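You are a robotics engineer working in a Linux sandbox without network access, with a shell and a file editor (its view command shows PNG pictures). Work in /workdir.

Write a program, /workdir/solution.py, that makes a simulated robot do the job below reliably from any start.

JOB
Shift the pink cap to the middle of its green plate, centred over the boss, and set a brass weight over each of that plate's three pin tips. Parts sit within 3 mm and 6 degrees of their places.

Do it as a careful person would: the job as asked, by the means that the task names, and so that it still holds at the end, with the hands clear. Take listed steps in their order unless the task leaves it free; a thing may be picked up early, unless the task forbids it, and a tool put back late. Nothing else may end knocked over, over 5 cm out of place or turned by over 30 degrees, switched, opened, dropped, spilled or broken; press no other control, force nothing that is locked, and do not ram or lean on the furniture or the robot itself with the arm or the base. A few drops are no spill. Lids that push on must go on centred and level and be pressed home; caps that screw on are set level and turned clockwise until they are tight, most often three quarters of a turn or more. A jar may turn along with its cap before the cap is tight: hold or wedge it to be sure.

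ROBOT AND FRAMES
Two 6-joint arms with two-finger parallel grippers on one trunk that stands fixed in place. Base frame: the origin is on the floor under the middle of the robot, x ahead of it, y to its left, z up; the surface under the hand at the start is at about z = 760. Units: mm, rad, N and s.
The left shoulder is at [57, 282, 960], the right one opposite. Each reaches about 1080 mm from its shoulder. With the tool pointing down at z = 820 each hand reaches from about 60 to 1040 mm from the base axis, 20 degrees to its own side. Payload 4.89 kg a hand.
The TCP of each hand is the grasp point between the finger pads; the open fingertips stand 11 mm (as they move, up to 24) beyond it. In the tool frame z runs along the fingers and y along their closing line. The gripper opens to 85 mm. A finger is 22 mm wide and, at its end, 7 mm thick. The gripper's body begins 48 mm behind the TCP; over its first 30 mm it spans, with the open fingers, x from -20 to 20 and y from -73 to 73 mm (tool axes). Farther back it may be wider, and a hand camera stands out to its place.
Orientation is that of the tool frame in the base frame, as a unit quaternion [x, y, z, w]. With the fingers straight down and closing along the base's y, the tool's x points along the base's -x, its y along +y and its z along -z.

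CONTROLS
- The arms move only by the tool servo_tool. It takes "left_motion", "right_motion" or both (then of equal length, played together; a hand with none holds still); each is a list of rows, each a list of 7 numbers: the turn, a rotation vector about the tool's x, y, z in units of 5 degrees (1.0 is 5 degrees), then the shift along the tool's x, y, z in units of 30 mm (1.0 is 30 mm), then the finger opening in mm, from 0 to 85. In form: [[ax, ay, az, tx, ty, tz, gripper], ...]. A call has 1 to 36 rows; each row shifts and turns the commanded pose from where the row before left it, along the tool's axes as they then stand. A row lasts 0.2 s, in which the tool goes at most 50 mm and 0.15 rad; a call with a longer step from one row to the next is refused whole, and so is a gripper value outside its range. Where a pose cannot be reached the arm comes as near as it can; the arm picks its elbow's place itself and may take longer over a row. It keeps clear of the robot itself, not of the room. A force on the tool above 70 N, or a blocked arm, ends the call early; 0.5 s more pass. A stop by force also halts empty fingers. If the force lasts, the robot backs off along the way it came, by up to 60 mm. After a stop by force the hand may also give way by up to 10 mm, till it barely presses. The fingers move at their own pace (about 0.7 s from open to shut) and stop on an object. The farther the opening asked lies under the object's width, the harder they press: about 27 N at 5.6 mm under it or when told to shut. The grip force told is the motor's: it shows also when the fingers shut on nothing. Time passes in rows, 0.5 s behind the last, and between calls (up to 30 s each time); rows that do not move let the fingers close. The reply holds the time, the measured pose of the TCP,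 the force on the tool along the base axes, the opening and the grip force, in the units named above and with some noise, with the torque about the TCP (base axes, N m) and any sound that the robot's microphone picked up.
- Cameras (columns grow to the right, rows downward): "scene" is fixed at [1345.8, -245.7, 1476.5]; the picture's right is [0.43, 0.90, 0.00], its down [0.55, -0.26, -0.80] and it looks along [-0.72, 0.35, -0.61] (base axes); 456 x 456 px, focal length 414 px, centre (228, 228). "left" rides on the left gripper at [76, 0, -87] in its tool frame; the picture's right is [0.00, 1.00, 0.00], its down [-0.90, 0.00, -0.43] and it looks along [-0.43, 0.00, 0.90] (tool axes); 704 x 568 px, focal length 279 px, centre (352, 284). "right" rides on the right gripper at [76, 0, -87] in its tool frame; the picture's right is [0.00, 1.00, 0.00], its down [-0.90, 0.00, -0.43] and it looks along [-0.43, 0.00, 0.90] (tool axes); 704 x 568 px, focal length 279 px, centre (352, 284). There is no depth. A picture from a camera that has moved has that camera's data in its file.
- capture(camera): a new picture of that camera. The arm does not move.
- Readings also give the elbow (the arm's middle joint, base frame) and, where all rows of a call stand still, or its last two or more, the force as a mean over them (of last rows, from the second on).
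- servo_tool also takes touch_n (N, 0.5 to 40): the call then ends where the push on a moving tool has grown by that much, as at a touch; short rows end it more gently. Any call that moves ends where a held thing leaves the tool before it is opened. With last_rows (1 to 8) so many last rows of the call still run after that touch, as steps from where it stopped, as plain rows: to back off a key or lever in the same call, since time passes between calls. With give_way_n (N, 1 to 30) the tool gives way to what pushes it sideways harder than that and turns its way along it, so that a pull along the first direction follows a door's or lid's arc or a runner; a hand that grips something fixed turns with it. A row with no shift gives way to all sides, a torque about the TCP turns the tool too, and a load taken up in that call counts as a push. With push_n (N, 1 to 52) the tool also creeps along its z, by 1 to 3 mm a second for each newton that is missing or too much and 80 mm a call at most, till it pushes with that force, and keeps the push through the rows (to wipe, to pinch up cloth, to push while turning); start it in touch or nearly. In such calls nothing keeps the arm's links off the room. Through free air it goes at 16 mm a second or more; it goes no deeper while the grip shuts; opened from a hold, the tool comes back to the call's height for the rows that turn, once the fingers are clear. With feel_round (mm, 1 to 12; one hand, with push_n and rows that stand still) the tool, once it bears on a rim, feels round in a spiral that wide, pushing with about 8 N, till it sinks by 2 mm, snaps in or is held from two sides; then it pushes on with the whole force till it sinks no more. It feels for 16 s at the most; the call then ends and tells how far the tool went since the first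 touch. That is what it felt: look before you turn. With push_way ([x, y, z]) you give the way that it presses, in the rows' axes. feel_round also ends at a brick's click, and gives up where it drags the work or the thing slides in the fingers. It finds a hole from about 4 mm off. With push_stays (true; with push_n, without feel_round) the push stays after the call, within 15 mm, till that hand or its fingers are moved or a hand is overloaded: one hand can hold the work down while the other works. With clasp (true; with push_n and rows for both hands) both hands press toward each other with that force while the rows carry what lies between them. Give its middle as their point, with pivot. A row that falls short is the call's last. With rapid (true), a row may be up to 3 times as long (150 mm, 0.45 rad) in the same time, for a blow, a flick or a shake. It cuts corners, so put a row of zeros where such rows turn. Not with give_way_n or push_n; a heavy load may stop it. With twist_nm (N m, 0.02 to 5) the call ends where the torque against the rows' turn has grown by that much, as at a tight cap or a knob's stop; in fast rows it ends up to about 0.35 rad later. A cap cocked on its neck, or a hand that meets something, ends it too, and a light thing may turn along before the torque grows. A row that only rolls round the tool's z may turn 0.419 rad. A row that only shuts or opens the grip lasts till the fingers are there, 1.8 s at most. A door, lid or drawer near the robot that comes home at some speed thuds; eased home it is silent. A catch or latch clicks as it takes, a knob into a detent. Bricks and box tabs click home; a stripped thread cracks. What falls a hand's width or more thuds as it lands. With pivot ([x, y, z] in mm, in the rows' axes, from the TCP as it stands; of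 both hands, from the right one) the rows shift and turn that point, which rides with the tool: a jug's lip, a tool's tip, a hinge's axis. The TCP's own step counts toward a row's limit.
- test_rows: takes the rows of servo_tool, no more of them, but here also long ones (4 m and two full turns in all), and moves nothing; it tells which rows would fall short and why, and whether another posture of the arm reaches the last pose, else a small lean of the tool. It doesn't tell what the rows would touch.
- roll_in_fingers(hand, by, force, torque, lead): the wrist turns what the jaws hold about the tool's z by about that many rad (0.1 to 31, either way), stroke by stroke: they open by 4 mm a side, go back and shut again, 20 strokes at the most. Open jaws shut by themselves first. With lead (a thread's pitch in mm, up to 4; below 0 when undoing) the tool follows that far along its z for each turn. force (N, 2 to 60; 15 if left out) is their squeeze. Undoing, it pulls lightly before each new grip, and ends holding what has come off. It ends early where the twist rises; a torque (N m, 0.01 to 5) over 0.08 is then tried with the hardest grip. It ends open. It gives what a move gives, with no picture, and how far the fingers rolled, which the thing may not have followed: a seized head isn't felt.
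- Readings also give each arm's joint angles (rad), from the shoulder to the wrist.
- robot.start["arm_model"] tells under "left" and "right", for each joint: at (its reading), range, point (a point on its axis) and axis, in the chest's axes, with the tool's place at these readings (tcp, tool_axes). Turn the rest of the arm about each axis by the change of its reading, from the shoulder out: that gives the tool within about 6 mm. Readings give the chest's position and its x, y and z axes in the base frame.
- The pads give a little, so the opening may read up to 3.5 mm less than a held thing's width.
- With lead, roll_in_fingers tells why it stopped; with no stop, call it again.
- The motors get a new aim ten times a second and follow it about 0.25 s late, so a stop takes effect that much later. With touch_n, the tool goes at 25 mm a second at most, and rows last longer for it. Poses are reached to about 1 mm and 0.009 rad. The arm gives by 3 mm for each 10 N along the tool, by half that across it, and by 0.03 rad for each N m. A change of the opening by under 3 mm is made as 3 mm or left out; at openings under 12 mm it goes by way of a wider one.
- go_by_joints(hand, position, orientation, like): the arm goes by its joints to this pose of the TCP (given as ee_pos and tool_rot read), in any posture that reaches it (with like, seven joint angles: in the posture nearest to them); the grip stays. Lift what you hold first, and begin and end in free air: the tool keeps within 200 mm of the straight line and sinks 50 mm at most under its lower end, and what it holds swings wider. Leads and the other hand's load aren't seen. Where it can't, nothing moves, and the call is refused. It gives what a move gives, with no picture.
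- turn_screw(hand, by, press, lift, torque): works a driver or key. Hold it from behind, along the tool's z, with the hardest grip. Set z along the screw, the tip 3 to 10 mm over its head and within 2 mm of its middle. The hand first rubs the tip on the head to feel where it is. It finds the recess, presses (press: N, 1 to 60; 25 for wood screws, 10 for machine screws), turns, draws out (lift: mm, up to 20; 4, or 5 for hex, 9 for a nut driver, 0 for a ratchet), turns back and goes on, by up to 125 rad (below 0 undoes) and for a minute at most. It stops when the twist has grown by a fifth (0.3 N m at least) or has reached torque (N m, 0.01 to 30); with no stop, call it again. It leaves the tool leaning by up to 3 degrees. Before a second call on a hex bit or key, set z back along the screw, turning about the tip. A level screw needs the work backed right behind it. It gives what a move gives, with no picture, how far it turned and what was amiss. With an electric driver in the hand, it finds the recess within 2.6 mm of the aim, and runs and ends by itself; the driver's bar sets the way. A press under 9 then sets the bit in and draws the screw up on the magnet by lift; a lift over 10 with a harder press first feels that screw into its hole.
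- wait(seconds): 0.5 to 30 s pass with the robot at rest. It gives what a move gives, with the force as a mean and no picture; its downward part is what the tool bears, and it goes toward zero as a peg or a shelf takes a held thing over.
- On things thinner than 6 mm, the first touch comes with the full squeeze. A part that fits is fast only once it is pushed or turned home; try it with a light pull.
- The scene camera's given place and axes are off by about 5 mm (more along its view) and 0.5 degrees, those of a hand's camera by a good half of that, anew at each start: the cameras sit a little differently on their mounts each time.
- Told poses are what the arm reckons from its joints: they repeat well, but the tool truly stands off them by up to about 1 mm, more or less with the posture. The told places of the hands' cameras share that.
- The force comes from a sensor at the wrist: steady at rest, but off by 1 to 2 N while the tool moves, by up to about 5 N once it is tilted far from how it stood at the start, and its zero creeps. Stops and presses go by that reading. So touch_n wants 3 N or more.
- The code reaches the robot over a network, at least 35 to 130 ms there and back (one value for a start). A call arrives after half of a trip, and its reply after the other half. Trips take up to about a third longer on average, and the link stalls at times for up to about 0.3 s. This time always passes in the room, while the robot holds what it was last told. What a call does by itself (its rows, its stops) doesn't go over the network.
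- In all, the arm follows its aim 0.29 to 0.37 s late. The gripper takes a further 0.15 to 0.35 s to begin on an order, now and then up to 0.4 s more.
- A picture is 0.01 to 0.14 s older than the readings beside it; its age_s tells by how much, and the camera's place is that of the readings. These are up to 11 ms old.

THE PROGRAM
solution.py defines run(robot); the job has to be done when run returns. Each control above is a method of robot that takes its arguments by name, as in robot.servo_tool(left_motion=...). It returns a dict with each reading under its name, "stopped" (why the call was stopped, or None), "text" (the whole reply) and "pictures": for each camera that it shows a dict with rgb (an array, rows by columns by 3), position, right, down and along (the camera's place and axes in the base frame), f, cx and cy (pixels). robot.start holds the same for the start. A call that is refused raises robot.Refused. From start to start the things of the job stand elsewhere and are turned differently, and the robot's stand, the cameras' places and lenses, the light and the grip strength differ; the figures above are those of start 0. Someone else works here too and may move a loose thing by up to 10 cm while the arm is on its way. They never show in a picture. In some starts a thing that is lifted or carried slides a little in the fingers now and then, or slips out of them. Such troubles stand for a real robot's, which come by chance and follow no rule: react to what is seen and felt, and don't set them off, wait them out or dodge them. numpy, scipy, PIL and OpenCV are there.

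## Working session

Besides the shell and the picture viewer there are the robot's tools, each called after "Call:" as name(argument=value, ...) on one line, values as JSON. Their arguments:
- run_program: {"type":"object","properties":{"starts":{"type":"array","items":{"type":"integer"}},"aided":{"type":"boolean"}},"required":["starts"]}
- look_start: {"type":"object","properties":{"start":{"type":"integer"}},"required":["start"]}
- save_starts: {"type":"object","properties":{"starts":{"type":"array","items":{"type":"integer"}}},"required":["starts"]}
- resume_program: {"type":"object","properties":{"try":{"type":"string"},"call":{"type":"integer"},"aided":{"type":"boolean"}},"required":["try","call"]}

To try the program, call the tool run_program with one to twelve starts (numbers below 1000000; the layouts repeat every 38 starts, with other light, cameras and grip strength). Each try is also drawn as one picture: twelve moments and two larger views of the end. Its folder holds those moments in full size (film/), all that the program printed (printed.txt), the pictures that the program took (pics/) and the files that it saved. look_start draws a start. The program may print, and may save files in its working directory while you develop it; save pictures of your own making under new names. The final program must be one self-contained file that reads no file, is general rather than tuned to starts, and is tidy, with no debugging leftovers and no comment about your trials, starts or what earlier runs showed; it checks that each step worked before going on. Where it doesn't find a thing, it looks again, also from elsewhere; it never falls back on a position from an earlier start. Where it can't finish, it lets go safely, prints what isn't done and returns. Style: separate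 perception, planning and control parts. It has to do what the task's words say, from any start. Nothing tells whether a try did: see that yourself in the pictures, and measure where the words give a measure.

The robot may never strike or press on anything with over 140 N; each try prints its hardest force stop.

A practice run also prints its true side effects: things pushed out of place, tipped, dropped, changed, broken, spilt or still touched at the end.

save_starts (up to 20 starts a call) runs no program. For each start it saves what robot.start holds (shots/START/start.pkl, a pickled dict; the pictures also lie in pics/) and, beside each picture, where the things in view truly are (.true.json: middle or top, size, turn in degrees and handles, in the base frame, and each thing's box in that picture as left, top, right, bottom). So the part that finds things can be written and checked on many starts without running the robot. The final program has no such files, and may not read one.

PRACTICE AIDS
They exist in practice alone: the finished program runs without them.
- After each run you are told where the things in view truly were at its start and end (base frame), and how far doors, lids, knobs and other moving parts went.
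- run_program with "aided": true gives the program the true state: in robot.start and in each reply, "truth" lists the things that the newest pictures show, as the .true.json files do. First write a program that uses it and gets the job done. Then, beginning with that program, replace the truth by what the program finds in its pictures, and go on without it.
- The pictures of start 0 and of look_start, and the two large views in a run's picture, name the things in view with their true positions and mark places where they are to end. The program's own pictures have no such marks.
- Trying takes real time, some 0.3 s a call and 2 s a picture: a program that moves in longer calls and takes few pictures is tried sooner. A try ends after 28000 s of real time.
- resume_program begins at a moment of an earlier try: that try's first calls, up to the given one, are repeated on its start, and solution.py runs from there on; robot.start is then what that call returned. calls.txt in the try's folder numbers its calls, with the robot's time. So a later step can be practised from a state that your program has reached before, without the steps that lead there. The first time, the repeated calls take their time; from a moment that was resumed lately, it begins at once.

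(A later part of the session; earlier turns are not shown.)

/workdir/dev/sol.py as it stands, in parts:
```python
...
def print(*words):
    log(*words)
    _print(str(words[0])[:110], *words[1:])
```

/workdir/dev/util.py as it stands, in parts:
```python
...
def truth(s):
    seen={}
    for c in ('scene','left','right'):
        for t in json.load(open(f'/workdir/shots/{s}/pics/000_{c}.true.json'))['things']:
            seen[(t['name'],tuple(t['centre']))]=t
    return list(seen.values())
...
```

```bash
cd /workdir; cat src/c_planning.py src/d_control.py
```

```text
# ======================================================================================
# Planning
# ======================================================================================

CRUISE_Z = Plate.HEIGHT + 90.0
SPINS = Pose(R=np.array([rotation(UP * turn) for turn in np.arange(0, 360, 4) * DEG]))

Posture = namedtuple("Posture", "wrist angles joint slack")
Stance = namedtuple("Stance", "tool cost")
Move = namedtuple("Move", "arm part source pick target put cost")


class Arm:
    """One arm: a turning base, two links in an upright plane, and a wrist of three joints."""

    ROLL_LIMIT = 2.95

    def __init__(self, start, side):
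        model, chest = start["arm_model"][side], np.array(start["chest position"])
        points, tcp = np.array(model["point"]) + chest, np.array(model["tcp"]) + chest
        normal, pointing = unit(model["axis"][1]), np.array(model["tool_axes"][2])
        self.side, self.base = side, points[0]
        self.span = norm(cross(points[3] - points[1], normal)) + norm(cross(points[4] - points[3], normal))
        self.hand = (tcp - points[5]) @ pointing
        wrist = tcp - pointing * self.hand
        self.link = abs((wrist - points[5]) @ unit(model["axis"][5]))
        self.offset = (wrist - self.base) @ normal

    def heading(self, place):
        x, y, _ = (place - self.base).T
        return np.arctan2(y, x) - np.arcsin(np.clip(self.offset / np.hypot(x, y), -1, 1))

    def posture(self, tool):
        """The wrist's place and angles, the place of its first joint, and the reach to spare.

        The tool may be one pose or a stack of them.
        """
        x, y, z = np.moveaxis(tool.R, -1, 0)
        wrist = tool.p - z * self.hand
        heading = self.heading(wrist)
        ahead, normal = level(heading), level(heading + np.pi / 2)
        link = np.cross(z, normal)
        link /= np.linalg.norm(link, axis=-1, keepdims=True) + 1e-9
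        angles = np.array([np.arctan2(link[..., 2], (link * ahead).sum(-1)),
                           np.arccos(np.clip((z * normal).sum(-1), -1, 1)),
                           np.arctan2((link * y).sum(-1), -(link * x).sum(-1))])
        joint = wrist - self.link * link
        slack = self.span - np.linalg.norm(joint - self.offset * normal - self.base, axis=-1)
        return Posture(wrist, angles, joint, slack)

    def allows(self, posture, spare=1.5):
        off_the_trunk = np.minimum(posture.wrist[..., 0], posture.joint[..., 0]) > self.base[0] + 150
        in_reach = (posture.slack > spare) & (posture.slack < 500)
        return off_the_trunk & in_reach & (abs(posture.angles[2]) < self.ROLL_LIMIT)

    def path(self, start, goal):
        """A function from 0..1 to tool poses on the way, on which no wrist joint winds up."""
        step = start.step_to(goal)
        if norm(step[3:]) < 0.1 and norm(step[:3]) < 150:
            return lambda share: start.nudged(share * step)
        first, last = self.posture(start), self.posture(goal)

        def pose_at(share):
            wrist = first.wrist + share * (last.wrist - first.wrist)
            pitch, swing, roll = first.angles + share * (last.angles - first.angles)
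            ahead = level(self.heading(wrist))
            normal, link = cross(UP, ahead), ahead * np.cos(pitch) + UP * np.sin(pitch)
            z = normal * np.cos(swing) + cross(normal, link) * np.sin(swing)
            p = np.r_[(wrist + z * self.hand)[:2], start.p[2] + share * (goal.p[2] - start.p[2])]
            return Pose(p, np.column_stack([-link, cross(link, z), z])).spun(roll)

        return pose_at

    def parked(self):
        """A pose high beside the robot, out of the other arm's way."""
        return leaning(self.base + [300.0, np.sign(self.base[1]) * 190.0, 140.0], np.pi, 0.0)

    def viewpoint(self, mount, place, height=CRUISE_Z, aside=0.0, turn=30 * DEG, lean=30 * DEG):
        """A tool pose from which the camera sees a place clear of the fingers, or None.

        The camera is turned off the arm's heading by turn and stands beside the place by aside.
        """
        azimuth = self.heading(place) + np.sign(self.offset) * turn
        tool = leaning(UP * height, azimuth, lean)
        eye = tool @ mount
        sight = eye.R @ [0.0, -0.3, 1.0]
        spot = eye.p + sight * (place[2] - eye.p[2]) / sight[2]
        tool = tool.shifted(place - spot + level(azimuth + np.pi / 2) * aside)
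        outward = level(self.heading(place))
        for shift in 0, -20, 20, -40, 40, -60, 60, -80, 80, -100, 100, -130, 130:
            if self.allows(self.posture(tool.shifted(outward * shift)), spare=20.0):
                return tool.shifted(outward * shift)
        return None


class Gripper:
    """The shape of a hand, in the tool frame."""

    PAD_WIDTH, MARGIN = 22.0, 3.0
    BULK = np.array([(0, y, -70, 22) for y in (-50, -25, 0, 25, 50)]
                    + [(76, y, -87, 12) for y in (-20, 0, 20)]
                    + [(55, 0, -100, 20), (-45, 0, -115, 25), (0, 0, -110, 45), (0, 0, -170, 48)], float)

    @staticmethod
    def tip(opening):
        """How far the fingertips stand beyond the TCP: they move on an arc."""
        return np.sqrt(57.15 ** 2 - (opening / 2 - 5.2) ** 2) - 33.15

    @classmethod
    def balls(cls, part):
        """Balls (x, y, z, radius) that cover the hand while it opens and shuts on the part."""
        finger = [(0, 11, 0), (0, 11, 7.5), (9, 11, 8), (18, 11, 9), (28, 11, 12), (38, 14, 20), (50, 18, 28)]
        return np.r_[[(x * breadth, side * (opening / 2 + out), cls.tip(opening) - back, 0.0)
                      for opening, rows in ((part.opening, finger), (2 * part.radius, finger[:2]))
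                      for back, breadth, out in rows for x in (-1, 0, 1) for side in (-1, 1)], cls.BULK]

    @classmethod
    def grasps(cls, part):
        """Every firm grasp across the part, as a Stance in its frame, the best first."""
        tip, flank = cls.tip(2 * part.radius), UP * np.arange(part.flank[0] + 0.25, part.flank[1], 0.5)[:, None]
        grasps = []
        for pitch in np.arange(-175, 181, 5) * DEG:
            centred = leaning(flank.mean(0), 0.0, pitch)
            for across in (-8, -6, -4, -2, 0, 2, 4, 6, 8):
                for depth in (0, 2, 4, 7, 11):
                    tool = centred @ Pose((-across, 0.0, depth - tip))
                    x, _, z = tool.local(flank).T
                    contact = 0.5 * ((abs(x) < cls.PAD_WIDTH / 2 - cls.MARGIN) & (z < tip - 1.0)).sum()
                    if contact >= 7.5:
                        grasps.append(Stance(tool, 0.3 * (np.ptp(part.flank) - contact)
                                             + 0.015 * across ** 2 + 0.04 * (11 - depth)))
        return sorted(grasps, key=lambda grasp: grasp.cost)


class Surroundings:
    """What the hand has to keep off: the fixture, as it stands round the plate, and loose parts."""

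    BLOCKS = [((-128, -111), (121, 115), 2.0),       # the plate with its glue bead
              ((115, 75), (198, 115), 3.0),          # its tab
              ((-128, 110), (121, 147), -3.0),       # the blocks that carry it
              ((-230, 315), (700, 375), 105.0)]      # the drawer's front

    def __init__(self, plate, loose=()):
        """Loose parts are given as (part, place of its middle)."""
        self.plate = plate
        self.posts = [(plate.pose.p, 7.0, plate.pose.p[2] + 13.0)]
        self.posts += [(pin, 5.0, pin[2] + Plate.PIN_HEIGHT) for pin in plate.pose.place(Plate.PINS)]
        self.posts += [(place, part.radius + 2.0, place[2] + part.half_height + 2.0) for part, place in loose]

    def clearance(self, middles, radii, floor):
        """How far each ball stays off everything on its way down from above."""
        local = self.plate.pose.local(middles)
        clear = middles[..., 2] - floor
        for low, high, top in self.BLOCKS:
            beside = np.linalg.norm(local[..., :2] - np.clip(local[..., :2], low, high), axis=-1)
            clear = np.minimum(clear, np.maximum(np.where(beside > 0, beside, -np.inf), local[..., 2] - top))
        for place, radius, top in self.posts:
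            beside = np.linalg.norm(middles[..., :2] - place[:2], axis=-1) - radius
            clear = np.minimum(clear, np.maximum(beside, middles[..., 2] - top))
        return clear - radii


class Planner:
    """Chooses arm, grasp and tool poses to bring one kind of part from one pose to another."""

    MOST_LEAN = 57 * DEG

    def __init__(self, part, arms):
        self.part, self.arms = part, arms
        self.grasps, self.balls = Gripper.grasps(part), Gripper.balls(part)

    def stance(self, arm, grasp, pose, surroundings):
        """The best tool pose for this grasp of the part at this pose, or None."""
        tools = pose @ SPINS @ grasp
        lean, skew = np.arccos(np.clip(-tools.axis[:, 2], -1, 1)), abs(tools.R[:, 2, 1])
        usable = (lean < self.MOST_LEAN) & (skew < 0.26)
        if not usable.any():
            return None
        posture = arm.posture(tools)
        usable &= arm.allows(posture) & arm.allows(arm.posture(tools.shifted(UP * (CRUISE_Z - tools.p[:, 2:]))))
        k = np.flatnonzero(usable)
        if not len(k):
            return None
        middles = np.concatenate([self.balls[:, :3] @ tools.R[k].transpose(0, 2, 1) + tools.p[k, None],
                                  posture.wrist[k, None], posture.joint[k, None]], 1)
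        radii = np.r_[self.balls[:, 3], 62.0, 62.0]
        clear = surroundings.clearance(middles, radii, max(self.part.foot(pose), BENCH_Z - 4))
        least, bulk = clear.min(1), clear[:, radii > 0].min(1)
        roll = posture.angles[2, k] * np.sign(arm.offset)
        cost = (np.maximum(6 - least, 0) + 0.05 * np.maximum(12 - least, 0) + 0.02 * np.maximum(50 - bulk, 0)
                + 0.15 * np.maximum(25 - posture.slack[k], 0) + 6 * skew[k]
                + 0.6 * abs(lean[k] - 15 * DEG) + 0.15 * abs(roll - 2.6))
        cost[(least < 2.5) | (bulk < 8)] = np.inf
        best = cost.argmin()
        return Stance(Pose(tools.p[k[best]], tools.R[k[best]]), cost[best]) if np.isfinite(cost[best]) else None

    def _from_above(self, grasp, *poses):
        """Whether the grasp can come from far enough above with the part at each of the poses."""
        return all(abs(np.arccos(-grasp.axis[2]) - np.arccos(np.clip(pose.axis[2], -1, 1))) < self.MOST_LEAN for pose in poses)

    def reaches(self, target, surroundings):
        """Whether any hand can hold the part at the target."""
        return any(self.stance(arm, grasp.tool, target, surroundings)
                   for grasp in self.grasps if self._from_above(grasp.tool, target) for arm in self.arms)

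    def direct(self, source, target, surroundings):
        """The best move from source to target in one grasp, or None."""
        best, grasps = None, [grasp for grasp in self.grasps if self._from_above(grasp.tool, source, target)]
        for handicap, arm in enumerate(self.arms):
            for grasp in grasps:
                limit = (best.cost if best else np.inf) - grasp.cost - 1.5 * handicap
                if limit <= 0:
                    break
                put = self.stance(arm, grasp.tool, target, surroundings)
                pick = put and put.cost < limit and self.stance(arm, grasp.tool, source, surroundings)
                if pick and put.cost + pick.cost < limit:
                    cost = grasp.cost + put.cost + pick.cost + 1.5 * handicap
                    best = Move(arm, self.part, source, pick.tool, target, put.tool, cost)
        return best

    def rests(self, spot):
        """Poses in which the part can be left at a spot on the bench, the most useful first."""
        axes = (UP, level(90 * DEG), level(-90 * DEG), -UP)
        return [self.part.resting(spot, axis, BENCH_Z) for axis in axes]

    def by_way_of(self, spots, source, surroundings):
        """A move to one of the bare spots that makes the part more upright or easier to take."""
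        for kind in range(4):
            for spot in spots:
                move = self.direct(source, self.rests(spot)[kind], surroundings)
                if move:
                    return move
        return None


def aligned(tool, held, target):
    """The tool pose nearest to this one that has the held part exactly at the target."""
    now = tool @ held
    R = rotation(cross(now.axis, target.axis) / np.sinc(angle(now.axis, target.axis) / np.pi)) @ tool.R
    return Pose(target.p - R @ held.p, R)


# ======================================================================================
# Control
# ======================================================================================

class Hand:
    """Drives one arm and its gripper, and takes its pictures."""

    ROWS_PER_CALL = 36

    def __init__(self, robot, side):
        self.robot, self.side = robot, side
        self.arm, self.camera = Arm(robot.start, side), Camera()
        self.readings, self.opening = robot.start, 85.0
        self.aim = self.pose
        self.mount = self.aim.inverse() @ View(robot.start["pictures"][side], self.camera).told

    def reading(self, name):
        return self.readings[f"{self.side}_{name}"]

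    @property
    def pose(self):
        return Pose(self.reading("ee_pos"), Rotation.from_quat(self.reading("tool_rot")).as_matrix())

    def look(self):
        return View(self.robot.capture(camera=self.side)["pictures"][self.side], self.camera)

    def _play(self, poses, **options):
        """Sends the tool through the poses. Tells why it was stopped, or None."""
        for first in range(0, len(poses), self.ROWS_PER_CALL):
            rows, aim = [], self.aim
            for pose in poses[first:first + self.ROWS_PER_CALL]:
                step, aim = aim.step_to(pose), pose
                rows.append([*np.r_[step[3:] / (5 * DEG), step[:3] / 30].tolist(), self.opening])
            try:
                self.readings = self.robot.servo_tool(**{f"{self.side}_motion": rows}, **options)
            except self.robot.Refused as refusal:
                raise Trouble(f"a move was refused: {refusal}") from refusal
            self.aim = self.pose if self.readings["stopped"] else aim
            if self.readings["stopped"]:
                return self.readings["stopped"]
        return None

    def _way(self, start, goal, stride):
        """Poses from start to goal, at most a stride apart, easing in and out."""
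        path = self.arm.path(start, goal)
        samples = [path(share) for share in np.linspace(0, 1, 13)]
        steps = np.array([a.step_to(b) for a, b in zip(samples, samples[1:])])
        rows = 12 * max(np.linalg.norm(steps[:, :3], axis=1).max() / stride,
                        np.linalg.norm(steps[:, 3:], axis=1).max() / 0.13)
        count = int(rows) + (4 if rows > 2 else 1)
        speeds = np.minimum(np.minimum(np.arange(count) + 1, count - np.arange(count)), 3 if rows > 2 else 1)
        return [path(share) for share in np.cumsum(speeds) / speeds.sum()]

    def move(self, *goals, stride=42.0):
        """Goes through free air by way of the goals, comes to rest and checks that it arrived."""
        poses = [pose for a, b in zip((self.aim, *goals), goals) for pose in self._way(a, b, stride)]
        stopped = self._play(poses + [goals[-1]] * 2)
        miss = self.aim.step_to(self.pose)
        if norm(miss[:3]) > 2.0 or norm(miss[3:]) > 0.02:
            self.aim = self.pose
        if stopped or norm(miss[:3]) > 6.0 or norm(miss[3:]) > 0.06:
            raise Trouble(stopped or f"the {self.side} hand did not get where it was sent")

    def travel(self, goal):
        """Goes to the goal above everything that stands on the bench."""
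        def lifted(pose):
            return [pose.shifted(UP * (CRUISE_Z - pose.p[2]))] if pose.p[2] < CRUISE_Z - 1 else []

        self.move(*lifted(self.aim), *lifted(goal), goal)

    def feel(self, goal, stride, force):
        """Creeps toward the goal until the tool meets that force. Tells whether it did."""
        count = int(norm(goal.p - self.aim.p) / stride) + 1
        path = self.arm.path(self.aim, goal)
        return self._play([path((i + 1) / count) for i in range(count)], touch_n=force) is not None

    def feel_round(self, force, width):
        """Bears down and circles till the tool sinks or is held from two sides. Tells whether it was."""
        stopped = self._play([self.aim] * 4, push_n=force, push_way=(-UP @ self.aim.R).tolist(), feel_round=width)
        self.aim = self.pose
        return stopped is not None

    def set_opening(self, opening):
        self.opening = float(opening)
        self._play([self.aim] * 4)

    def holds(self, part):
        return self.opening < 2 * part.radius and abs(self.reading("opening") - 2 * part.radius + 1) < 4


class Carry:
    """Carries out one planned move: takes the part, watches it in the fingers and sets it down."""

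    TOUCH_N = 4.5
    HOVER = 20.0

    def __init__(self, hand, move):
        self.hand, self.move, self.part = hand, move, move.part
        self.seen = None

    @property
    def held(self):
        """The part's pose in the tool frame."""
        return self.hand.mount @ self.seen

    def pick(self):
        hand, part, pick = self.hand, self.part, self.move.pick
        closing = pick.R[:, 1]
        rise = unit(UP - closing * closing[2])
        hand.opening = part.opening
        hand.travel(pick.shifted(rise * 45))
        view = hand.look()
        if part.fills(view, self.move.source) < 0.8:
            raise Trouble(f"the {part.name} is no longer where it was seen")
        source = part.follow(view, self.move.source, 1.5, 0.3)
        pick = pick.shifted((source.p - self.move.source.p) * [1, 1, 0])
        if hand.feel(pick, stride=5.0, force=8.0):
            if norm(hand.pose.p - pick.p) > 4:
                raise Trouble(f"the fingers met something on their way down to the {part.name}")
            hand.move(hand.aim.shifted(UP * 1.5))
        hand.set_opening(2 * part.radius - 8)
        if not hand.holds(part):
            raise Trouble(f"the fingers did not shut on the {part.name}")
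        view = hand.look()
        pose = part.follow(view, hand.pose @ self._between_pads(hand.pose.inverse() @ source), 1.5, 0.4)
        self.seen = view.told.inverse() @ pose
        log("pick", part.name, source.p - self.move.source.p, "held", self.held.p, "planned", (pick.inverse() @ self.move.source).p, hand.reading("opening"), hand.reading("finger_force"))
        if part.fills(view, pose) < 0.6:
            raise Trouble(f"the {part.name} does not sit in the fingers as planned")
        hand.move(hand.aim.shifted(rise * 30), stride=15.0)

    @staticmethod
    def _between_pads(held):
        """Shut fingers centre a part and set its axis along their pads."""
        flat = np.array([1.0, 0.0, 1.0])
        z, y = unit(held.axis * flat), np.array([0.0, 1.0, 0.0])
        return Pose(held.p * flat, np.column_stack([cross(y, z), y, z]))

    def watch(self):
        """Takes a picture and follows the part, which may have slid. Gives the view and the pose."""
        view = self.hand.look()
        guess = view.told @ self.seen
        pose = self.part.follow(view, guess, 0.9, 2.5)
        log("slid", pose.p - guess.p, angle(pose.axis, guess.axis) / DEG)
        self.seen = view.told.inverse() @ pose
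        return view, pose

    def put(self, plate=None):
        """Sets the part down at its target, which is taken relative to the plate if one is given."""
        hand, part, target = self.hand, self.part, self.move.target
        hover = aligned(self.move.put, self.held, target).shifted(UP * self.HOVER)
        hand.travel(hover)
        for _ in range(3):
            if not hand.holds(part):
                raise Trouble(f"the {part.name} slipped out of the fingers")
            view, pose = self.watch()
            if angle(pose.axis, target.axis) > 12 * DEG:
                raise Trouble(f"the {part.name} has turned in the fingers")
            if plate:
                target = plate.seen_in(view) @ plate.pose.inverse() @ self.move.target
            if self._lower(pose, target, over_pin=plate and part is WEIGHT):
                return self.release()
            hand.move(hand.aim.shifted(UP * 12), hover, stride=10.0)
        raise Trouble(f"the {part.name} does not come to rest at its place")

    def _lower(self, pose, target, over_pin):
        """Lowers the part from its pose till it bears. Tells whether it then rests at the target."""
        hand = self.hand
        tool, held = aligned(hand.aim, hand.aim.inverse() @ pose, target), hand.pose.inverse() @ pose
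        hand.move(tool.shifted(UP * 9), stride=10.0)
        bears = hand.feel(tool.shifted(UP * -11), stride=1.2, force=self.TOUCH_N)
        log("put", self.part.name, bears, (hand.pose @ held).p - target.p, "slack", hand.arm.posture(tool).slack)
        if bears and over_pin and hand.holds(self.part) and (hand.pose @ held).p[2] > target.p[2] + 1.2:
            bears = hand.feel_round(force=9.0, width=4.0)
            log("round", bears, (hand.pose @ held).p - target.p)
        miss = (hand.pose @ held).p - target.p
        return bears and hand.holds(self.part) and norm(miss[:2]) < 4.5 and miss[2] < (3.0 if over_pin else 7.0)

    def release(self):
        self.hand.set_opening(self.part.opening)
        self.hand.move(self.hand.aim.shifted(UP * 40), stride=12.0)

    def has_dropped(self):
        return self.seen is not None and not self.hand.holds(self.part)

    def give_up(self):
        """Takes a part that is still held back to where it came from, and lets go."""
        hand, pick = self.hand, self.move.pick
        if self.seen is not None and hand.holds(self.part):
            if apart(hand.aim.p, pick.p) > 8:
                hand.travel(pick.shifted(UP * 25))
            hand.feel(hand.aim.shifted(UP * (pick.p[2] - 10 - hand.aim.p[2])), stride=2.0, force=self.TOUCH_N)
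        self.release()
```

```bash
cd /workdir; cat src/e_job.py; cat dev/hook.py dev/build.sh dev/edit.py dev/res.py; cat util.py
```

```text
# ======================================================================================
# The job
# ======================================================================================

Goal = namedtuple("Goal", "name part place")

GOALS = [Goal("the cap over the boss", CAP, (0.0, 0.0, 0.0)),
         Goal("a weight over the far corner pin", WEIGHT, tuple(Plate.PINS[0])),
         Goal("a weight over the pin of the far side", WEIGHT, tuple(Plate.PINS[1])),
         Goal("a weight over the near corner pin", WEIGHT, tuple(Plate.PINS[2]))]


class Job:
    """Looks, plans and acts in turn until every goal is seen to be met."""

    ROUNDS = 16
    LOOKOUTS = [(560.0, -50.0), (850.0, 150.0), (560.0, 300.0), (820.0, -200.0), (520.0, -350.0), (950.0, 350.0)]

    def __init__(self, robot):
        self.robot = robot
        self.hands = {side: Hand(robot, side) for side in ("left", "right")}
        self.cameras = {"scene": Camera(), **{side: hand.camera for side, hand in self.hands.items()}}
        self.hand, self.calibrated, self.plate = None, set(), None
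        self.planners = {part: Planner(part, []) for part in (CAP, WEIGHT)}
        views = [View(picture, self.cameras[name]) for name, picture in robot.start["pictures"].items()]
        self.clues = {part: part.places(views) for part in (CAP, WEIGHT)}
        self.open_goals, self.attempts = list(GOALS), Counter()

    def do(self):
        dead_ends = 0
        for _ in range(self.ROUNDS):
            try:
                if self.plate is None:
                    self.find_plate()
                self.advance(self.open_goals[0])
            except Trouble as trouble:
                print(f"Trouble: {trouble}.")
                dead_ends += isinstance(trouble, DeadEnd)
            if not self.open_goals or dead_ends == 2:
                return

    def finish(self):
        """Takes the hands clear and tells what is left undone."""
        for hand in self.hands.values():
            try:
                hand.travel(hand.arm.parked())
            except Trouble as trouble:
                print(f"Not cleared: {trouble}.")
        for goal in self.open_goals:
            print(f"Not done: {goal.name}.")
        if not self.open_goals:
            print("Done: the cap and the three weights are seen in their places.")

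    # ---- Looking ---------------------------------------------------------------------

    def use(self, hand):
        """Makes this the working hand; the other one gets out of its way."""
        if hand is not self.hand:
            other = next(other for other in self.hands.values() if other is not hand)
            other.travel(other.arm.parked())
            self.hand = hand
        if self.plate and hand not in self.calibrated:
            self.calibrate(hand)

    def views_of(self, place, *outlooks):
        """Pictures of a place, one for each outlook, by a hand that can take them."""
        for hand in sorted(self.hands.values(), key=lambda hand: hand is not self.hand):
            tools = [hand.arm.viewpoint(hand.mount, place, **outlook) for outlook in outlooks]
            if all(tools):
                self.use(hand)
                return [self.view_from(tool) for tool in tools]
        return []

    def view_from(self, tool):
        self.hand.travel(tool)
        return self.hand.look()

    def survey(self, place):
        """Wide views of a place: from a hand high above it and from the fixed camera."""
        views = self.views_of(np.r_[place[:2], BENCH_Z], dict(height=1000.0))
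        return views + [View(self.robot.capture(camera="scene")["pictures"]["scene"], self.cameras["scene"])]

    def find_plate(self):
        for place in self.clues[CAP][:1] + self.LOOKOUTS:
            views = self.survey(place)
            self.plate = Plate.search(views[:1], place)
            if self.plate:
                return self.calibrate(self.hand)
        raise DeadEnd("the glued plate is not to be seen")

    def calibrate(self, hand):
        """Finds how the hand's camera sits, from views of the plate at several turns and leans."""
        outlooks = [(30, 50), (30, 15), (100, 10), (165, -15)]
        tools = [hand.arm.viewpoint(hand.mount, self.plate.pose.p, turn=turn * DEG, lean=lean * DEG)
                 for turn, lean in outlooks]
        views = [self.view_from(tool) for tool in tools if tool]
        guess = Plate(Pose(np.r_[self.plate.pose.p[:2], Plate.HEIGHT], self.plate.pose.R))
        pose, agreeing = guess.fit(views, spread=8.0, turn=3 * DEG, calibrate=hand.camera)
        log("calibrated", hand.side, len(views), pose.p, agreeing, hand.camera.correction.p)
        if agreeing < 300:
            self.plate, hand.camera.correction = None, Pose()
            raise Trouble("the plate does not look the same from all sides")
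        if not self.calibrated:
            self.plate.pose = pose
        self.calibrated.add(hand)

    def target(self, goal):
        return self.plate.pose @ Pose(goal.place + UP * goal.part.half_height)

    def settled(self):
        """The parts that are in their places, as (part, place)."""
        return [(goal.part, self.target(goal).p) for goal in GOALS if goal not in self.open_goals]

    def loose(self, part, places):
        return [place for place in places
                if all(apart(place, other) > part.radius for kind, other in self.settled() if kind is part)]

    def note(self, part, places):
        """Makes these the first clues to where such parts are."""
        self.clues[part] = places + [clue for clue in self.clues[part] if is_new(clue, places)]

    def inspect(self, part, place, known):
        """Looks closely at a place. Gives the pose of a part there that isn't known yet, or None, and the views."""
        views = self.views_of(place, dict(aside=120.0), dict(aside=-120.0))
        for third_look in False, True:
            if third_look:
                views += self.views_of(place, dict(lean=5 * DEG, turn=60 * DEG))
            nearby = [other for other in self.loose(part, part.places(views))
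                      if apart(other, place) < 150 and is_new(other, known, part.radius)]
            for other in sorted(nearby, key=lambda other: apart(other, place))[:3]:
                sighting = part.identify(views, other)
                log("inspect", part.name, place, other, sighting.pose.p, sighting.pose.axis, sighting.score)
                if sighting.score > 0.62:
                    return sighting.pose, views
            if not nearby:
                break
        return None, views

    def find(self, part):
        """Yields the loose parts of this kind, each with the views that show it. It looks all over if need be."""
        looked_at, found = [], []
        for lookout in [None] + self.LOOKOUTS:
            if lookout:
                self.note(part, self.loose(part, part.places(self.survey(lookout)))[:4])
            for place in self.loose(part, self.clues[part])[:5]:
                if is_new(place, looked_at + found):
                    pose, views = self.inspect(part, place, found)
                    looked_at.append(place)
                    if pose:
                        found.append(pose.p)
                        yield pose, views

    def bare_spots(self):
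        """Empty places on the bench in front of the plate."""
        spots = [self.plate.pose.place([x, y, BENCH_Z - Plate.HEIGHT]) for x in (-440, -490) for y in (0, -70, 70, -140, 140)]
        views = self.views_of(spots[0], dict(height=1000.0, lean=20 * DEG))
        return [spot for spot in spots if any(is_bare(view, spot) for view in views)][:3]

    def audit(self, goal):
        """Looks at the plate and notes which goals are met, the given one with most care."""
        place = (self.target(goal).p + self.plate.pose.p) / 2
        views = self.views_of(place, dict(aside=110.0, height=910.0), dict(aside=-110.0, height=910.0))
        self.attempts[goal] += 1
        done = [other for other in GOALS if other is goal or other not in self.open_goals]
        for other in list(done):
            target = self.target(other).p
            tolerance = 1.8 if other is goal and goal.part is CAP and self.attempts[goal] < 3 else 2.8
            if self.miss(other, views) > tolerance and self.miss(other, self.views_of(
                    target, dict(aside=70.0), dict(aside=-70.0, lean=15 * DEG))) > tolerance:
                done.remove(other)
                self.note(other.part, [target])
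        self.open_goals = [other for other in GOALS if other not in done]

    def miss(self, goal, views):
        """How far the views show the goal's part from its place; endless if they don't show it there."""
        target = self.plate.seen_in(*views) @ self.plate.pose.inverse() @ self.target(goal)
        sighting = goal.part.fit_resting(views, target)
        log("audit", goal.name, sighting.pose.p - target.p, sighting.score)
        return apart(sighting.pose.p, target.p) if sighting.score > 0.5 else np.inf

    # ---- Acting ----------------------------------------------------------------------

    def surroundings(self, part, source, views):
        """What stands round a part that is to be taken, as the views show it."""
        parts = self.settled()
        for kind in CAP, WEIGHT:
            count = sum(goal.part is kind for goal in self.open_goals)
            parts += [(kind, place) for place in self.loose(kind, kind.places(views))[:count]
                      if apart(place, source.p) > part.radius + kind.radius - 4]
        return Surroundings(self.plate, parts)

    def advance(self, goal):
        """One move toward the goal: to the goal itself, or to a spot from which that is easier."""
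        part, planner, target = goal.part, self.planners[goal.part], self.target(goal)
        planner.arms = sorted((hand.arm for hand in self.hands.values()), key=lambda arm: arm is not self.hand.arm)
        if not planner.reaches(target, Surroundings(self.plate, self.settled())):
            raise DeadEnd(f"no hand reaches far enough to set {goal.name}")
        for source, views in self.find(part):
            surroundings = self.surroundings(part, source, views)
            move = planner.direct(source, target, surroundings)
            if move:
                self.carry_out(move, self.plate)
                return self.audit(goal)
            move = planner.by_way_of(self.bare_spots(), source, surroundings)
            if move:
                self.carry_out(move)
                return self.note(part, [move.target.p])
        raise DeadEnd(f"there is no {part.name} that can be taken")

    def carry_out(self, move, plate=None):
        log("move", move.arm.side, move.cost, move.target.p, move.target.axis, "pick", move.pick.p, move.pick.axis, move.pick.R[:, 0], "put", move.put.axis, move.put.R[:, 0])
        part = move.part
        self.use(self.hands[move.arm.side])
        self.clues[part] = [clue for clue in self.clues[part] if is_new(clue, [move.source.p])]
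        carry = Carry(self.hand, move)
        try:
            carry.pick()
            carry.put(plate)
        except Trouble:
            self.note(part, [move.source.p])
            if carry.has_dropped():
                self.note(part, [np.r_[self.hand.pose.p[:2], move.source.p[2]]])
            carry.give_up()
            raise


def run(robot):
    job = Job(robot)
    try:
        job.do()
    finally:
        job.finish()


import pickle as _pickle
_run = run


class _Spy:
    def __init__(self, robot):
        self.r, self.start, self.Refused, self.rec = robot, robot.start, robot.Refused, []

    def __getattr__(self, name):
        def call(**kw):
            out = getattr(self.r, name)(**kw)
            self.rec.append((name, {k: v for k, v in out.items() if k not in ("pictures", "text")},
                             {c: {k: v for k, v in p.items() if k != "rgb"} for c, p in out.get("pictures", {}).items()} if name == "capture" else None))
            return out
        return call


def run(robot):
    spy = _Spy(robot)
    try:
        _run(spy)
    finally:
        _pickle.dump(spy.rec, open("rec.pkl", "wb"))
cd /workdir; cat src/*.py dev/log.py > dev/sol.py; [ -n "$1" ] && cp dev/sol.py solution.py; true
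def sub(f,a,b):
    f='/workdir/src/'+f; s=open(f).read(); assert s.count(a)==1,(s.count(a),a); open(f,'w').write(s.replace(a,b))
def between(f,a,b,new):
    f='/workdir/src/'+f; s=open(f).read(); i=s.index(a); j=s.index(b,i) if b else len(s); open(f,'w').write(s[:i]+new+s[j:])
import sys,glob,re,os
for r in sys.argv[1:]:
  for d in sorted(glob.glob(f'/workdir/runs/{r}*'),key=lambda d:int(d.split('start')[1])):
    L=open(d+'/log.txt').read().splitlines()
    print(os.path.basename(d),open(d+'/calls.txt').read().splitlines()[-1],'|',L[-1][:40] if L else '')
    for l in L:
        if re.match('Trouble|Not |round|Traceback|\\w*Error',l): print('     ',l[:170])cat: util.py: No such file or directory
```

```bash
cd /workdir; ls dev runs | head -120; cat dev/util.py dev/pics.py dev/log.py dev/t9.py
```

```text
dev:
build.sh
data.py
ds.py
edit.py
held.py
hook.py
kin.py
lib0.py
lib1.py
log.py
pics.py
plate.pkl
platefit.py
rect.py
res.py
show.py
sol.py
src_v1
t1.py
t10.py
t11.py
t12.py
t13.py
t14.py
t15.py
t16.py
t2.py
t3.py
t4.py
t5.py
t6.py
t7.py
t8.py
t9.py
util.py
x1.py

runs:
002_start1
004_start1
005_start36
005_start37
006_start24
007_start24
008_start0
008_start1
008_start2
008_start3
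009_start0
009_start1
009_start2
009_start5
009_start6
009_start7
010_start0
011_start10
011_start13
011_start14
011_start2
011_start23
011_start8
import pickle,json,glob,os,cv2,numpy as np,time
from sol import *
import builtins; print=builtins.print
np.set_printoptions(suppress=True,precision=2,linewidth=200)
def truth(s):
    seen={}
    for c in ('scene','left','right'):
        for t in json.load(open(f'/workdir/shots/{s}/pics/000_{c}.true.json'))['things']:
            seen[(t['name'],tuple(t['centre']))]=t
    return list(seen.values())
def off(s): return np.array([t for t in truth(s%38) if t['name']=='hex key'][0]['centre'])-[650,65,762]
def start(s): return pickle.load(open(f'/workdir/shots/{s}/start.pkl','rb'))
def mkview(p,cam=None):
    v=View(p,cam or Camera()); v.rgb=p['rgb']; return v
def load(path,cam=None):
    p=json.load(open(path.replace('.png','.json'))); p['rgb']=cv2.imread(path)[...,::-1]
    return mkview({k:(np.array(x) if isinstance(x,list) else x) for k,x in p.items()},cam)
def draw(v,part,pose,size=300,pad=1.5):
    pts,n=part.outline(v,pose); at=v.project(pose.place(pts)); g=part.edges(v,at,n,3); f=np.isfinite(g); px=at+n*g[:,None]; c=at.mean(0); r=max(abs(at-c).max()*pad,12); k=size/2/r
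    M=np.array([[k,0,size/2-c[0]*k],[0,k,size/2-c[1]*k]]); im=cv2.warpAffine(v.rgb[...,::-1].copy(),M,(size,size),flags=cv2.INTER_CUBIC)
    for q in at: cv2.circle(im,tuple(map(int,(q-c)*k+size/2)),1,(0,255,0),-1)
    for q in px[f]: cv2.circle(im,tuple(map(int,(q-c)*k+size/2)),1,(255,100,0),-1)
    return im
def sheet(ims,n,path='/tmp/a.png'):
    ims=list(ims)
    while len(ims)%n: ims.append(ims[0]*0)
    cv2.imwrite(path,np.vstack([np.hstack(ims[i:i+n]) for i in range(0,len(ims),n)]))
import sys,glob,cv2,numpy as np
# pics.py [crop] run:id ...
crop=sys.argv[1]=='crop'; ims=[]
for a in sys.argv[1+crop:]:
    r,ids=a.split(':')
    for n in ids.split(','):
        im=cv2.imread(glob.glob(f'/workdir/runs/{r}/pics/{int(n):03d}_*.png')[0])
        if crop: im=cv2.resize(im[250:450,252:452],(400,400),interpolation=cv2.INTER_CUBIC)
        else:
            b=np.zeros((568,704,3),'u1'); b[:im.shape[0],:im.shape[1]]=im; im=b
        cv2.putText(im,a.split('_')[1].split(':')[0]+' '+n,(5,20),0,.6,(0,255,255),2); ims.append(im)
n=4 if crop else 2
while len(ims)%n: ims.append(ims[0]*0)
cv2.imwrite('/tmp/a.png',np.vstack([np.hstack(ims[i:i+n]) for i in range(0,len(ims),n)]))


np.set_printoptions(suppress=True, precision=2, linewidth=200)
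_print = print


def log(*words):
    with open("log.txt", "a") as f:
        _print(*(round(float(w), 2) if isinstance(w, (float, np.floating)) else w for w in words), file=f)


def print(*words):
    log(*words)
    _print(str(words[0])[:110], *words[1:])
from util import *
import sys
P={p:Planner(p,[]) for p in (CAP,WEIGHT)}; print([len(x.grasps) for x in P.values()])
def d(T): return (round(np.degrees(np.arctan2(T.R[1,0],T.R[0,0]))),round(np.degrees(np.arcsin(T.R[2,0]))))
for s in map(int,sys.argv[1:]):
    st=start(s); arms=[Arm(st,h) for h in ('left','right')]; pl=Plate(Pose(np.array([981.5,224.5,802])+off(s)))
    ws=[np.array(t['centre']) for t in truth(s) if t['name']=='brass weight']; cap=[t for t in truth(s) if t['name']=='pink cap'][0]
    done=[]; print(s,off(s),cap['centre'],cap['tilt'])
    for g,src in zip(GOALS,[Pose.along(cap['centre'],UP if cap['tilt']<90 else -UP)]+[Pose(w) for w in ws]):
        p=P[g.part]; p.arms=arms; tg=pl.pose@Pose(g.place+UP*g.part.half_height)
        S=Surroundings(pl,done+[(WEIGHT,w) for w in ws if apart(w,src.p)>1])
        for k in range(3):
            t=time.time(); m=p.direct(src,tg,S) or p.by_way_of([pl.pose.place([-440,y,-42]) for y in (0,-70,70)],src,S)
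            if not m: print('   none'); break
            print('  ',g.part.name,m.arm.side,round(m.cost,1),m.target.axis,d(m.pick),d(m.put),(m.put.inverse()@m.target).p,m.put.p-m.target.p,'slack',round(m.arm.posture(m.put).slack),round(time.time()-t,1))
            if m.target is tg: break
            src=m.target
        done.append((g.part,tg.p))
```

```bash
cd /workdir; sh dev/build.sh; cd dev; python t9.py 4 24 2 8; python -c "
from util import *
for s in (4,24):
    for t in truth(s): print(t)
"; ls ../shots/24/pics
```

```text
[2354, 2648]
4 [  50. -100.    0.] [921.0, 164.0, 817.0] 2
   cap left 6.6 [0. 0. 1.] (-40, 35) (-40, 35) [-5.99  0.    9.86] [-0.57  0.48 11.52] slack 25 0.6
   weight left 0.7 [0. 0. 1.] (-64, -15) (-52, -15) [ 3.16  0.   16.95] [ 0.82 -1.05 17.19] slack 253 0.9
   weight left 0.6 [0. 0. 1.] (-52, -15) (-52, -15) [ 1.16  0.   16.95] [ 2.01 -2.57 16.68] slack 252 0.8
   weight left 0.6 [0. 0. 1.] (-52, -15) (-52, -15) [ 1.16  0.   16.95] [ 2.01 -2.57 16.68] slack 252 0.9
   weight left 0.7 [0. 0. 1.] (-64, 15) (-44, 15) [-3.16  0.   16.95] [-0.96  0.92 17.19] slack 382 0.9
   weight left 0.6 [0. 0. 1.] (-52, -15) (-52, -15) [ 1.16  0.   16.95] [ 2.01 -2.57 16.68] slack 252 0.9
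   weight left 0.6 [0. 0. 1.] (-52, -15) (-52, -15) [ 1.16  0.   16.95] [ 2.01 -2.57 16.68] slack 252 0.9
   weight left 1.4 [0. 0. 1.] (-60, 15) (-44, 15) [-1.16 -0.   20.95] [-3.09  2.99 20.54] slack 41 0.3
24 [50.  0.  0.] [910.0, 254.0, 816.0] 2
   cap left 6.7 [0. 0. 1.] (-32, 25) (-20, 25) [-6.52  0.    9.56] [ 1.76 -0.64 11.42] slack 25 0.8
   weight left 0.7 [0. 0. 1.] (-60, -10) (-40, -10) [ 0.78  0.   17.04] [ 1.68 -1.41 16.91] slack 315 0.8
   weight left 0.6 [0. 0. 1.] (-36, 15) (-36, 15) [-1.16  0.   16.95] [-2.64  1.92 16.68] slack 427 0.8
   weight left 0.6 [0. 0. 1.] (-36, 15) (-36, 15) [-1.16  0.   16.95] [-2.64  1.92 16.68] slack 427 0.8
   weight left 6.0 [0. 0. 1.] (-56, 50) (-16, 50) [-5.45  0.   19.5 ] [-10.99   3.15  16.71] slack 5 0.5
   weight left 1.1 [0. 0. 1.] (-60, 5) (-40, 5) [-4.39  0.   17.09] [ 2.21 -1.86 17.41] slack 32 0.3
2 [  0. -50.   0.] [872.0, 162.0, 817.0] 1
   cap left 5.3 [0. 0. 1.] (-40, 15) (-28, 15) [-5.09  0.    9.35] [ 2.21 -1.17 10.35] slack 25 0.9
   weight left 4.3 [0. 0. 1.] (-64, 50) (-28, 50) [-5.45  0.   19.5 ] [-10.1    5.37  16.71] slack 13 0.4
   weight left 2.1 [0. 0. 1.] (-72, 40) (-20, 40) [-4.89  0.   20.05] [-8.59  3.13 18.51] slack 26 0.2
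   weight left 0.8 [0. 0. 1.] (-68, 0) (-44, 0) [ 0.    0.   17.11] [ 0.    0.   17.11] slack 44 0.4
8 [   0. -150.    0.] [861.0, 49.0, 816.0] 2
   cap left 6.7 [0. 0. 1.] (-48, 25) (-44, 25) [-6.52  0.    9.56] [ 1.34 -1.3  11.42] slack 26 0.9
   weight right 9.9 [0. 0. 1.] (76, 55) (32, 55) [-3.69 -0.   24.19] [-15.01  -9.38  16.89] slack 2 0.4
   weight left 3.9 [0. 0. 1.] (-80, 50) (-28, 50) [-5.45  0.   19.5 ] [-10.1    5.37  16.71] slack 18 0.4
   weight left 1.4 [0. 0. 1.] (-72, 15) (-48, 15) [-3.16  0.   20.95] [-1.58  1.76 21.06] slack 63 0.4
{'name': 'pink cap', 'centre': [921.0, 164.0, 817.0], 'size': [73.0, 72.0, 26.0], 'yaw': 55.0, 'tilt': 2, 'foot_top_z': [802.0, 831.0], 'box': [521, 369, 560, 401]}
{'name': 'brass weight', 'centre': [690.0, -122.0, 775.0], 'size': [24.0, 24.0, 30.0], 'yaw': -71.0, 'tilt': 0, 'foot_top_z': [760.0, 790.0], 'box': [387, 261, 403, 279]}
{'name': 'brass weight', 'centre': [634.0, -124.0, 775.0], 'size': [24.0, 24.0, 30.0], 'yaw': -59.0, 'tilt': 0, 'foot_top_z': [760.0, 790.0], 'box': [388, 229, 405, 247]}
{'name': 'brass weight', 'centre': [584.0, -67.0, 775.0], 'size': [24.0, 24.0, 30.0], 'yaw': -69.0, 'tilt': 0, 'foot_top_z': [760.0, 790.0], 'box': [426, 197, 445, 215]}
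{'name': 'ink pad', 'centre': [715.0, 295.0, 768.0], 'size': [110.0, 144.0, 16.0], 'yaw': -90.0, 'tilt': 0, 'foot_top_z': [760.0, 776.0], 'box': [583, 240, 686, 316]}
{'name': 'rubber stamp', 'centre': [735.0, 410.0, 799.0], 'size': [62.0, 32.0, 78.0], 'yaw': -85.0, 'tilt': 0, 'foot_top_z': [760.0, 838.0], 'handles': [[735.0, 410.0, 821.0]], 'box': [666, 282, 704, 302]}
{'name': 'batch card', 'centre': [715.0, 135.0, 760.0], 'corners': [[773.0, 205.0, 760.0], [668.0, 212.0, 760.0], [658.0, 65.0, 760.0], [762.0, 57.0, 760.0]], 'top_z': 761.0, 'own_corners': [[658.0, 65.0, 760.0], [762.0, 57.0, 760.0], [773.0, 205.0, 760.0], [668.0, 212.0, 760.0]], 'lies_open': 1.0, 'box': [488, 248, 589, 307]}
{'name': 'hex key', 'centre': [700.0, -35.0, 762.0], 'size': [95.0, 36.0, 5.0], 'yaw': -65.0, 'tilt': 0, 'foot_top_z': [760.0, 765.0], 'handles': [[682.0, -33.0, 762.0]], 'box': [416, 252, 468, 290]}
{'name': 'sponge', 'centre': [710.0, -420.0, 776.0], 'corners': [[749.0, -458.0, 763.0], [730.0, -370.0, 763.0], [671.0, -383.0, 763.0], [690.0, -470.0, 789.0]], 'top_z': 792.0, 'box': [186, 255, 256, 304]}
{'name': 'pink cap', 'centre': [910.0, 254.0, 816.0], 'size': [73.0, 72.0, 26.0], 'yaw': 123.0, 'tilt': 2, 'foot_top_z': [802.0, 831.0], 'box': [599, 373, 663, 420]}
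{'name': 'brass weight', 'centre': [675.0, -45.0, 775.0], 'size': [24.0, 24.0, 30.0], 'yaw': 155.0, 'tilt': 0, 'foot_top_z': [760.0, 790.0], 'box': [436, 229, 460, 251]}
{'name': 'brass weight', 'centre': [614.0, -154.0, 775.0], 'size': [24.0, 24.0, 30.0], 'yaw': 55.0, 'tilt': 0, 'foot_top_z': [760.0, 790.0], 'box': [351, 177, 372, 201]}
{'name': 'brass weight', 'centre': [602.0, -21.0, 775.0], 'size': [24.0, 24.0, 30.0], 'yaw': -87.0, 'tilt': 0, 'foot_top_z': [760.0, 790.0], 'box': [465, 165, 493, 189]}
{'name': 'sponge', 'centre': [710.0, -320.0, 776.0], 'corners': [[749.0, -358.0, 763.0], [730.0, -270.0, 763.0], [671.0, -283.0, 763.0], [690.0, -370.0, 789.0]], 'top_z': 792.0, 'box': [187, 233, 278, 297]}
{'name': 'ink pad', 'centre': [715.0, 395.0, 768.0], 'size': [110.0, 144.0, 16.0], 'yaw': -90.0, 'tilt': 0, 'foot_top_z': [760.0, 776.0], 'box': [693, 290, 704, 311]}
{'name': 'hex key', 'centre': [700.0, 65.0, 762.0], 'size': [95.0, 36.0, 5.0], 'yaw': -65.0, 'tilt': 0, 'foot_top_z': [760.0, 765.0], 'handles': [[682.0, 67.0, 762.0]], 'box': [486, 227, 559, 279]}
{'name': 'batch card', 'centre': [715.0, 235.0, 760.0], 'corners': [[773.0, 305.0, 760.0], [668.0, 312.0, 760.0], [658.0, 165.0, 760.0], [762.0, 157.0, 760.0]], 'top_z': 761.0, 'own_corners': [[658.0, 165.0, 760.0], [762.0, 157.0, 760.0], [773.0, 305.0, 760.0], [668.0, 312.0, 760.0]], 'lies_open': 1.0, 'box': [574, 222, 704, 300]}
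{'name': 'blank left-hand green plate', 'centre': [923.0, -111.0, 767.0], 'size': [223.0, 323.0, 15.0], 'yaw': -88.0, 'tilt': 0, 'foot_top_z': [760.0, 775.0], 'box': [309, 292, 463, 442]}
{'name': 'rubber stamp', 'centre': [735.0, 510.0, 799.0], 'size': [62.0, 32.0, 78.0], 'yaw': -85.0, 'tilt': 0, 'foot_top_z': [760.0, 838.0], 'handles': [[735.0, 510.0, 821.0]]}
{'name': 'bench scale tare button', 'centre': [851.0, -446.0, 779.0], 'handles': [[851.0, -446.0, 781.0]], 'moves': 'slides', 'axis': [0.0, 0.0, -1.0], 'now': -0.0, 'shut_open': [0.0, 2.0], 'box': [162, 347, 175, 357]}
{'name': 'sample cup', 'centre': [760.0, -510.0, 793.0], 'size': [62.0, 60.0, 65.0], 'yaw': -90.0, 'tilt': 0, 'foot_top_z': [760.0, 825.0], 'box': [46, 278, 132, 338]}
{'name': 'bench scale', 'centre': [950.0, -375.0, 769.0], 'size': [220.0, 260.0, 18.0], 'yaw': -90.0, 'tilt': 0, 'foot_top_z': [760.0, 778.0], 'box': [141, 333, 299, 447]}
000_left.json
000_left.png
000_left.true.json
000_right.json
000_right.png
000_right.true.json
000_scene.json
000_scene.png
000_scene.true.json
```

Call:
look_start(start=24)

```text
clock: 0.0
left_ee_pos: [520.1, 320.9, 1039.9]
left_tool_rot: [0.0, 1.0, 0.0, -0.001]
left_contact_force: [0.0, 0.0, 0.0]
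left_wrist_torque: [0.0, 0.0, 0.0]
left_opening: 85.1
left_finger_force: 0.0
left_joint angles: [-0.077, -0.063, 0.0, 1.897, 1.833, 1.571, -0.075]
left_elbow: [34.1, 411.1, 1383.8]
right_ee_pos: [654.6, -165.8, 1031.1]
right_tool_rot: [0.0, 1.0, 0.0, 0.0]
right_contact_force: [0.0, 0.0, 0.0]
right_wrist_torque: [0.0, 0.0, 0.0]
right_opening: 85.1
right_finger_force: 0.0
right_joint angles: [0.195, 0.361, 0.0, 1.428, 1.787, 1.569, 0.195]
right_elbow: [205.9, -384.1, 1357.9]
chest position: [-0.1, 0.1, 959.9]
chest axes: [[1.0, -0.0002, 0.0], [0.0002, 1.0, 0.0], [0.0, 0.0, 1.0]]
pictures: runs/012_start24/pics/000_scene.png, runs/012_start24/pics/000_right.png, runs/012_start24/pics/000_left.png
```

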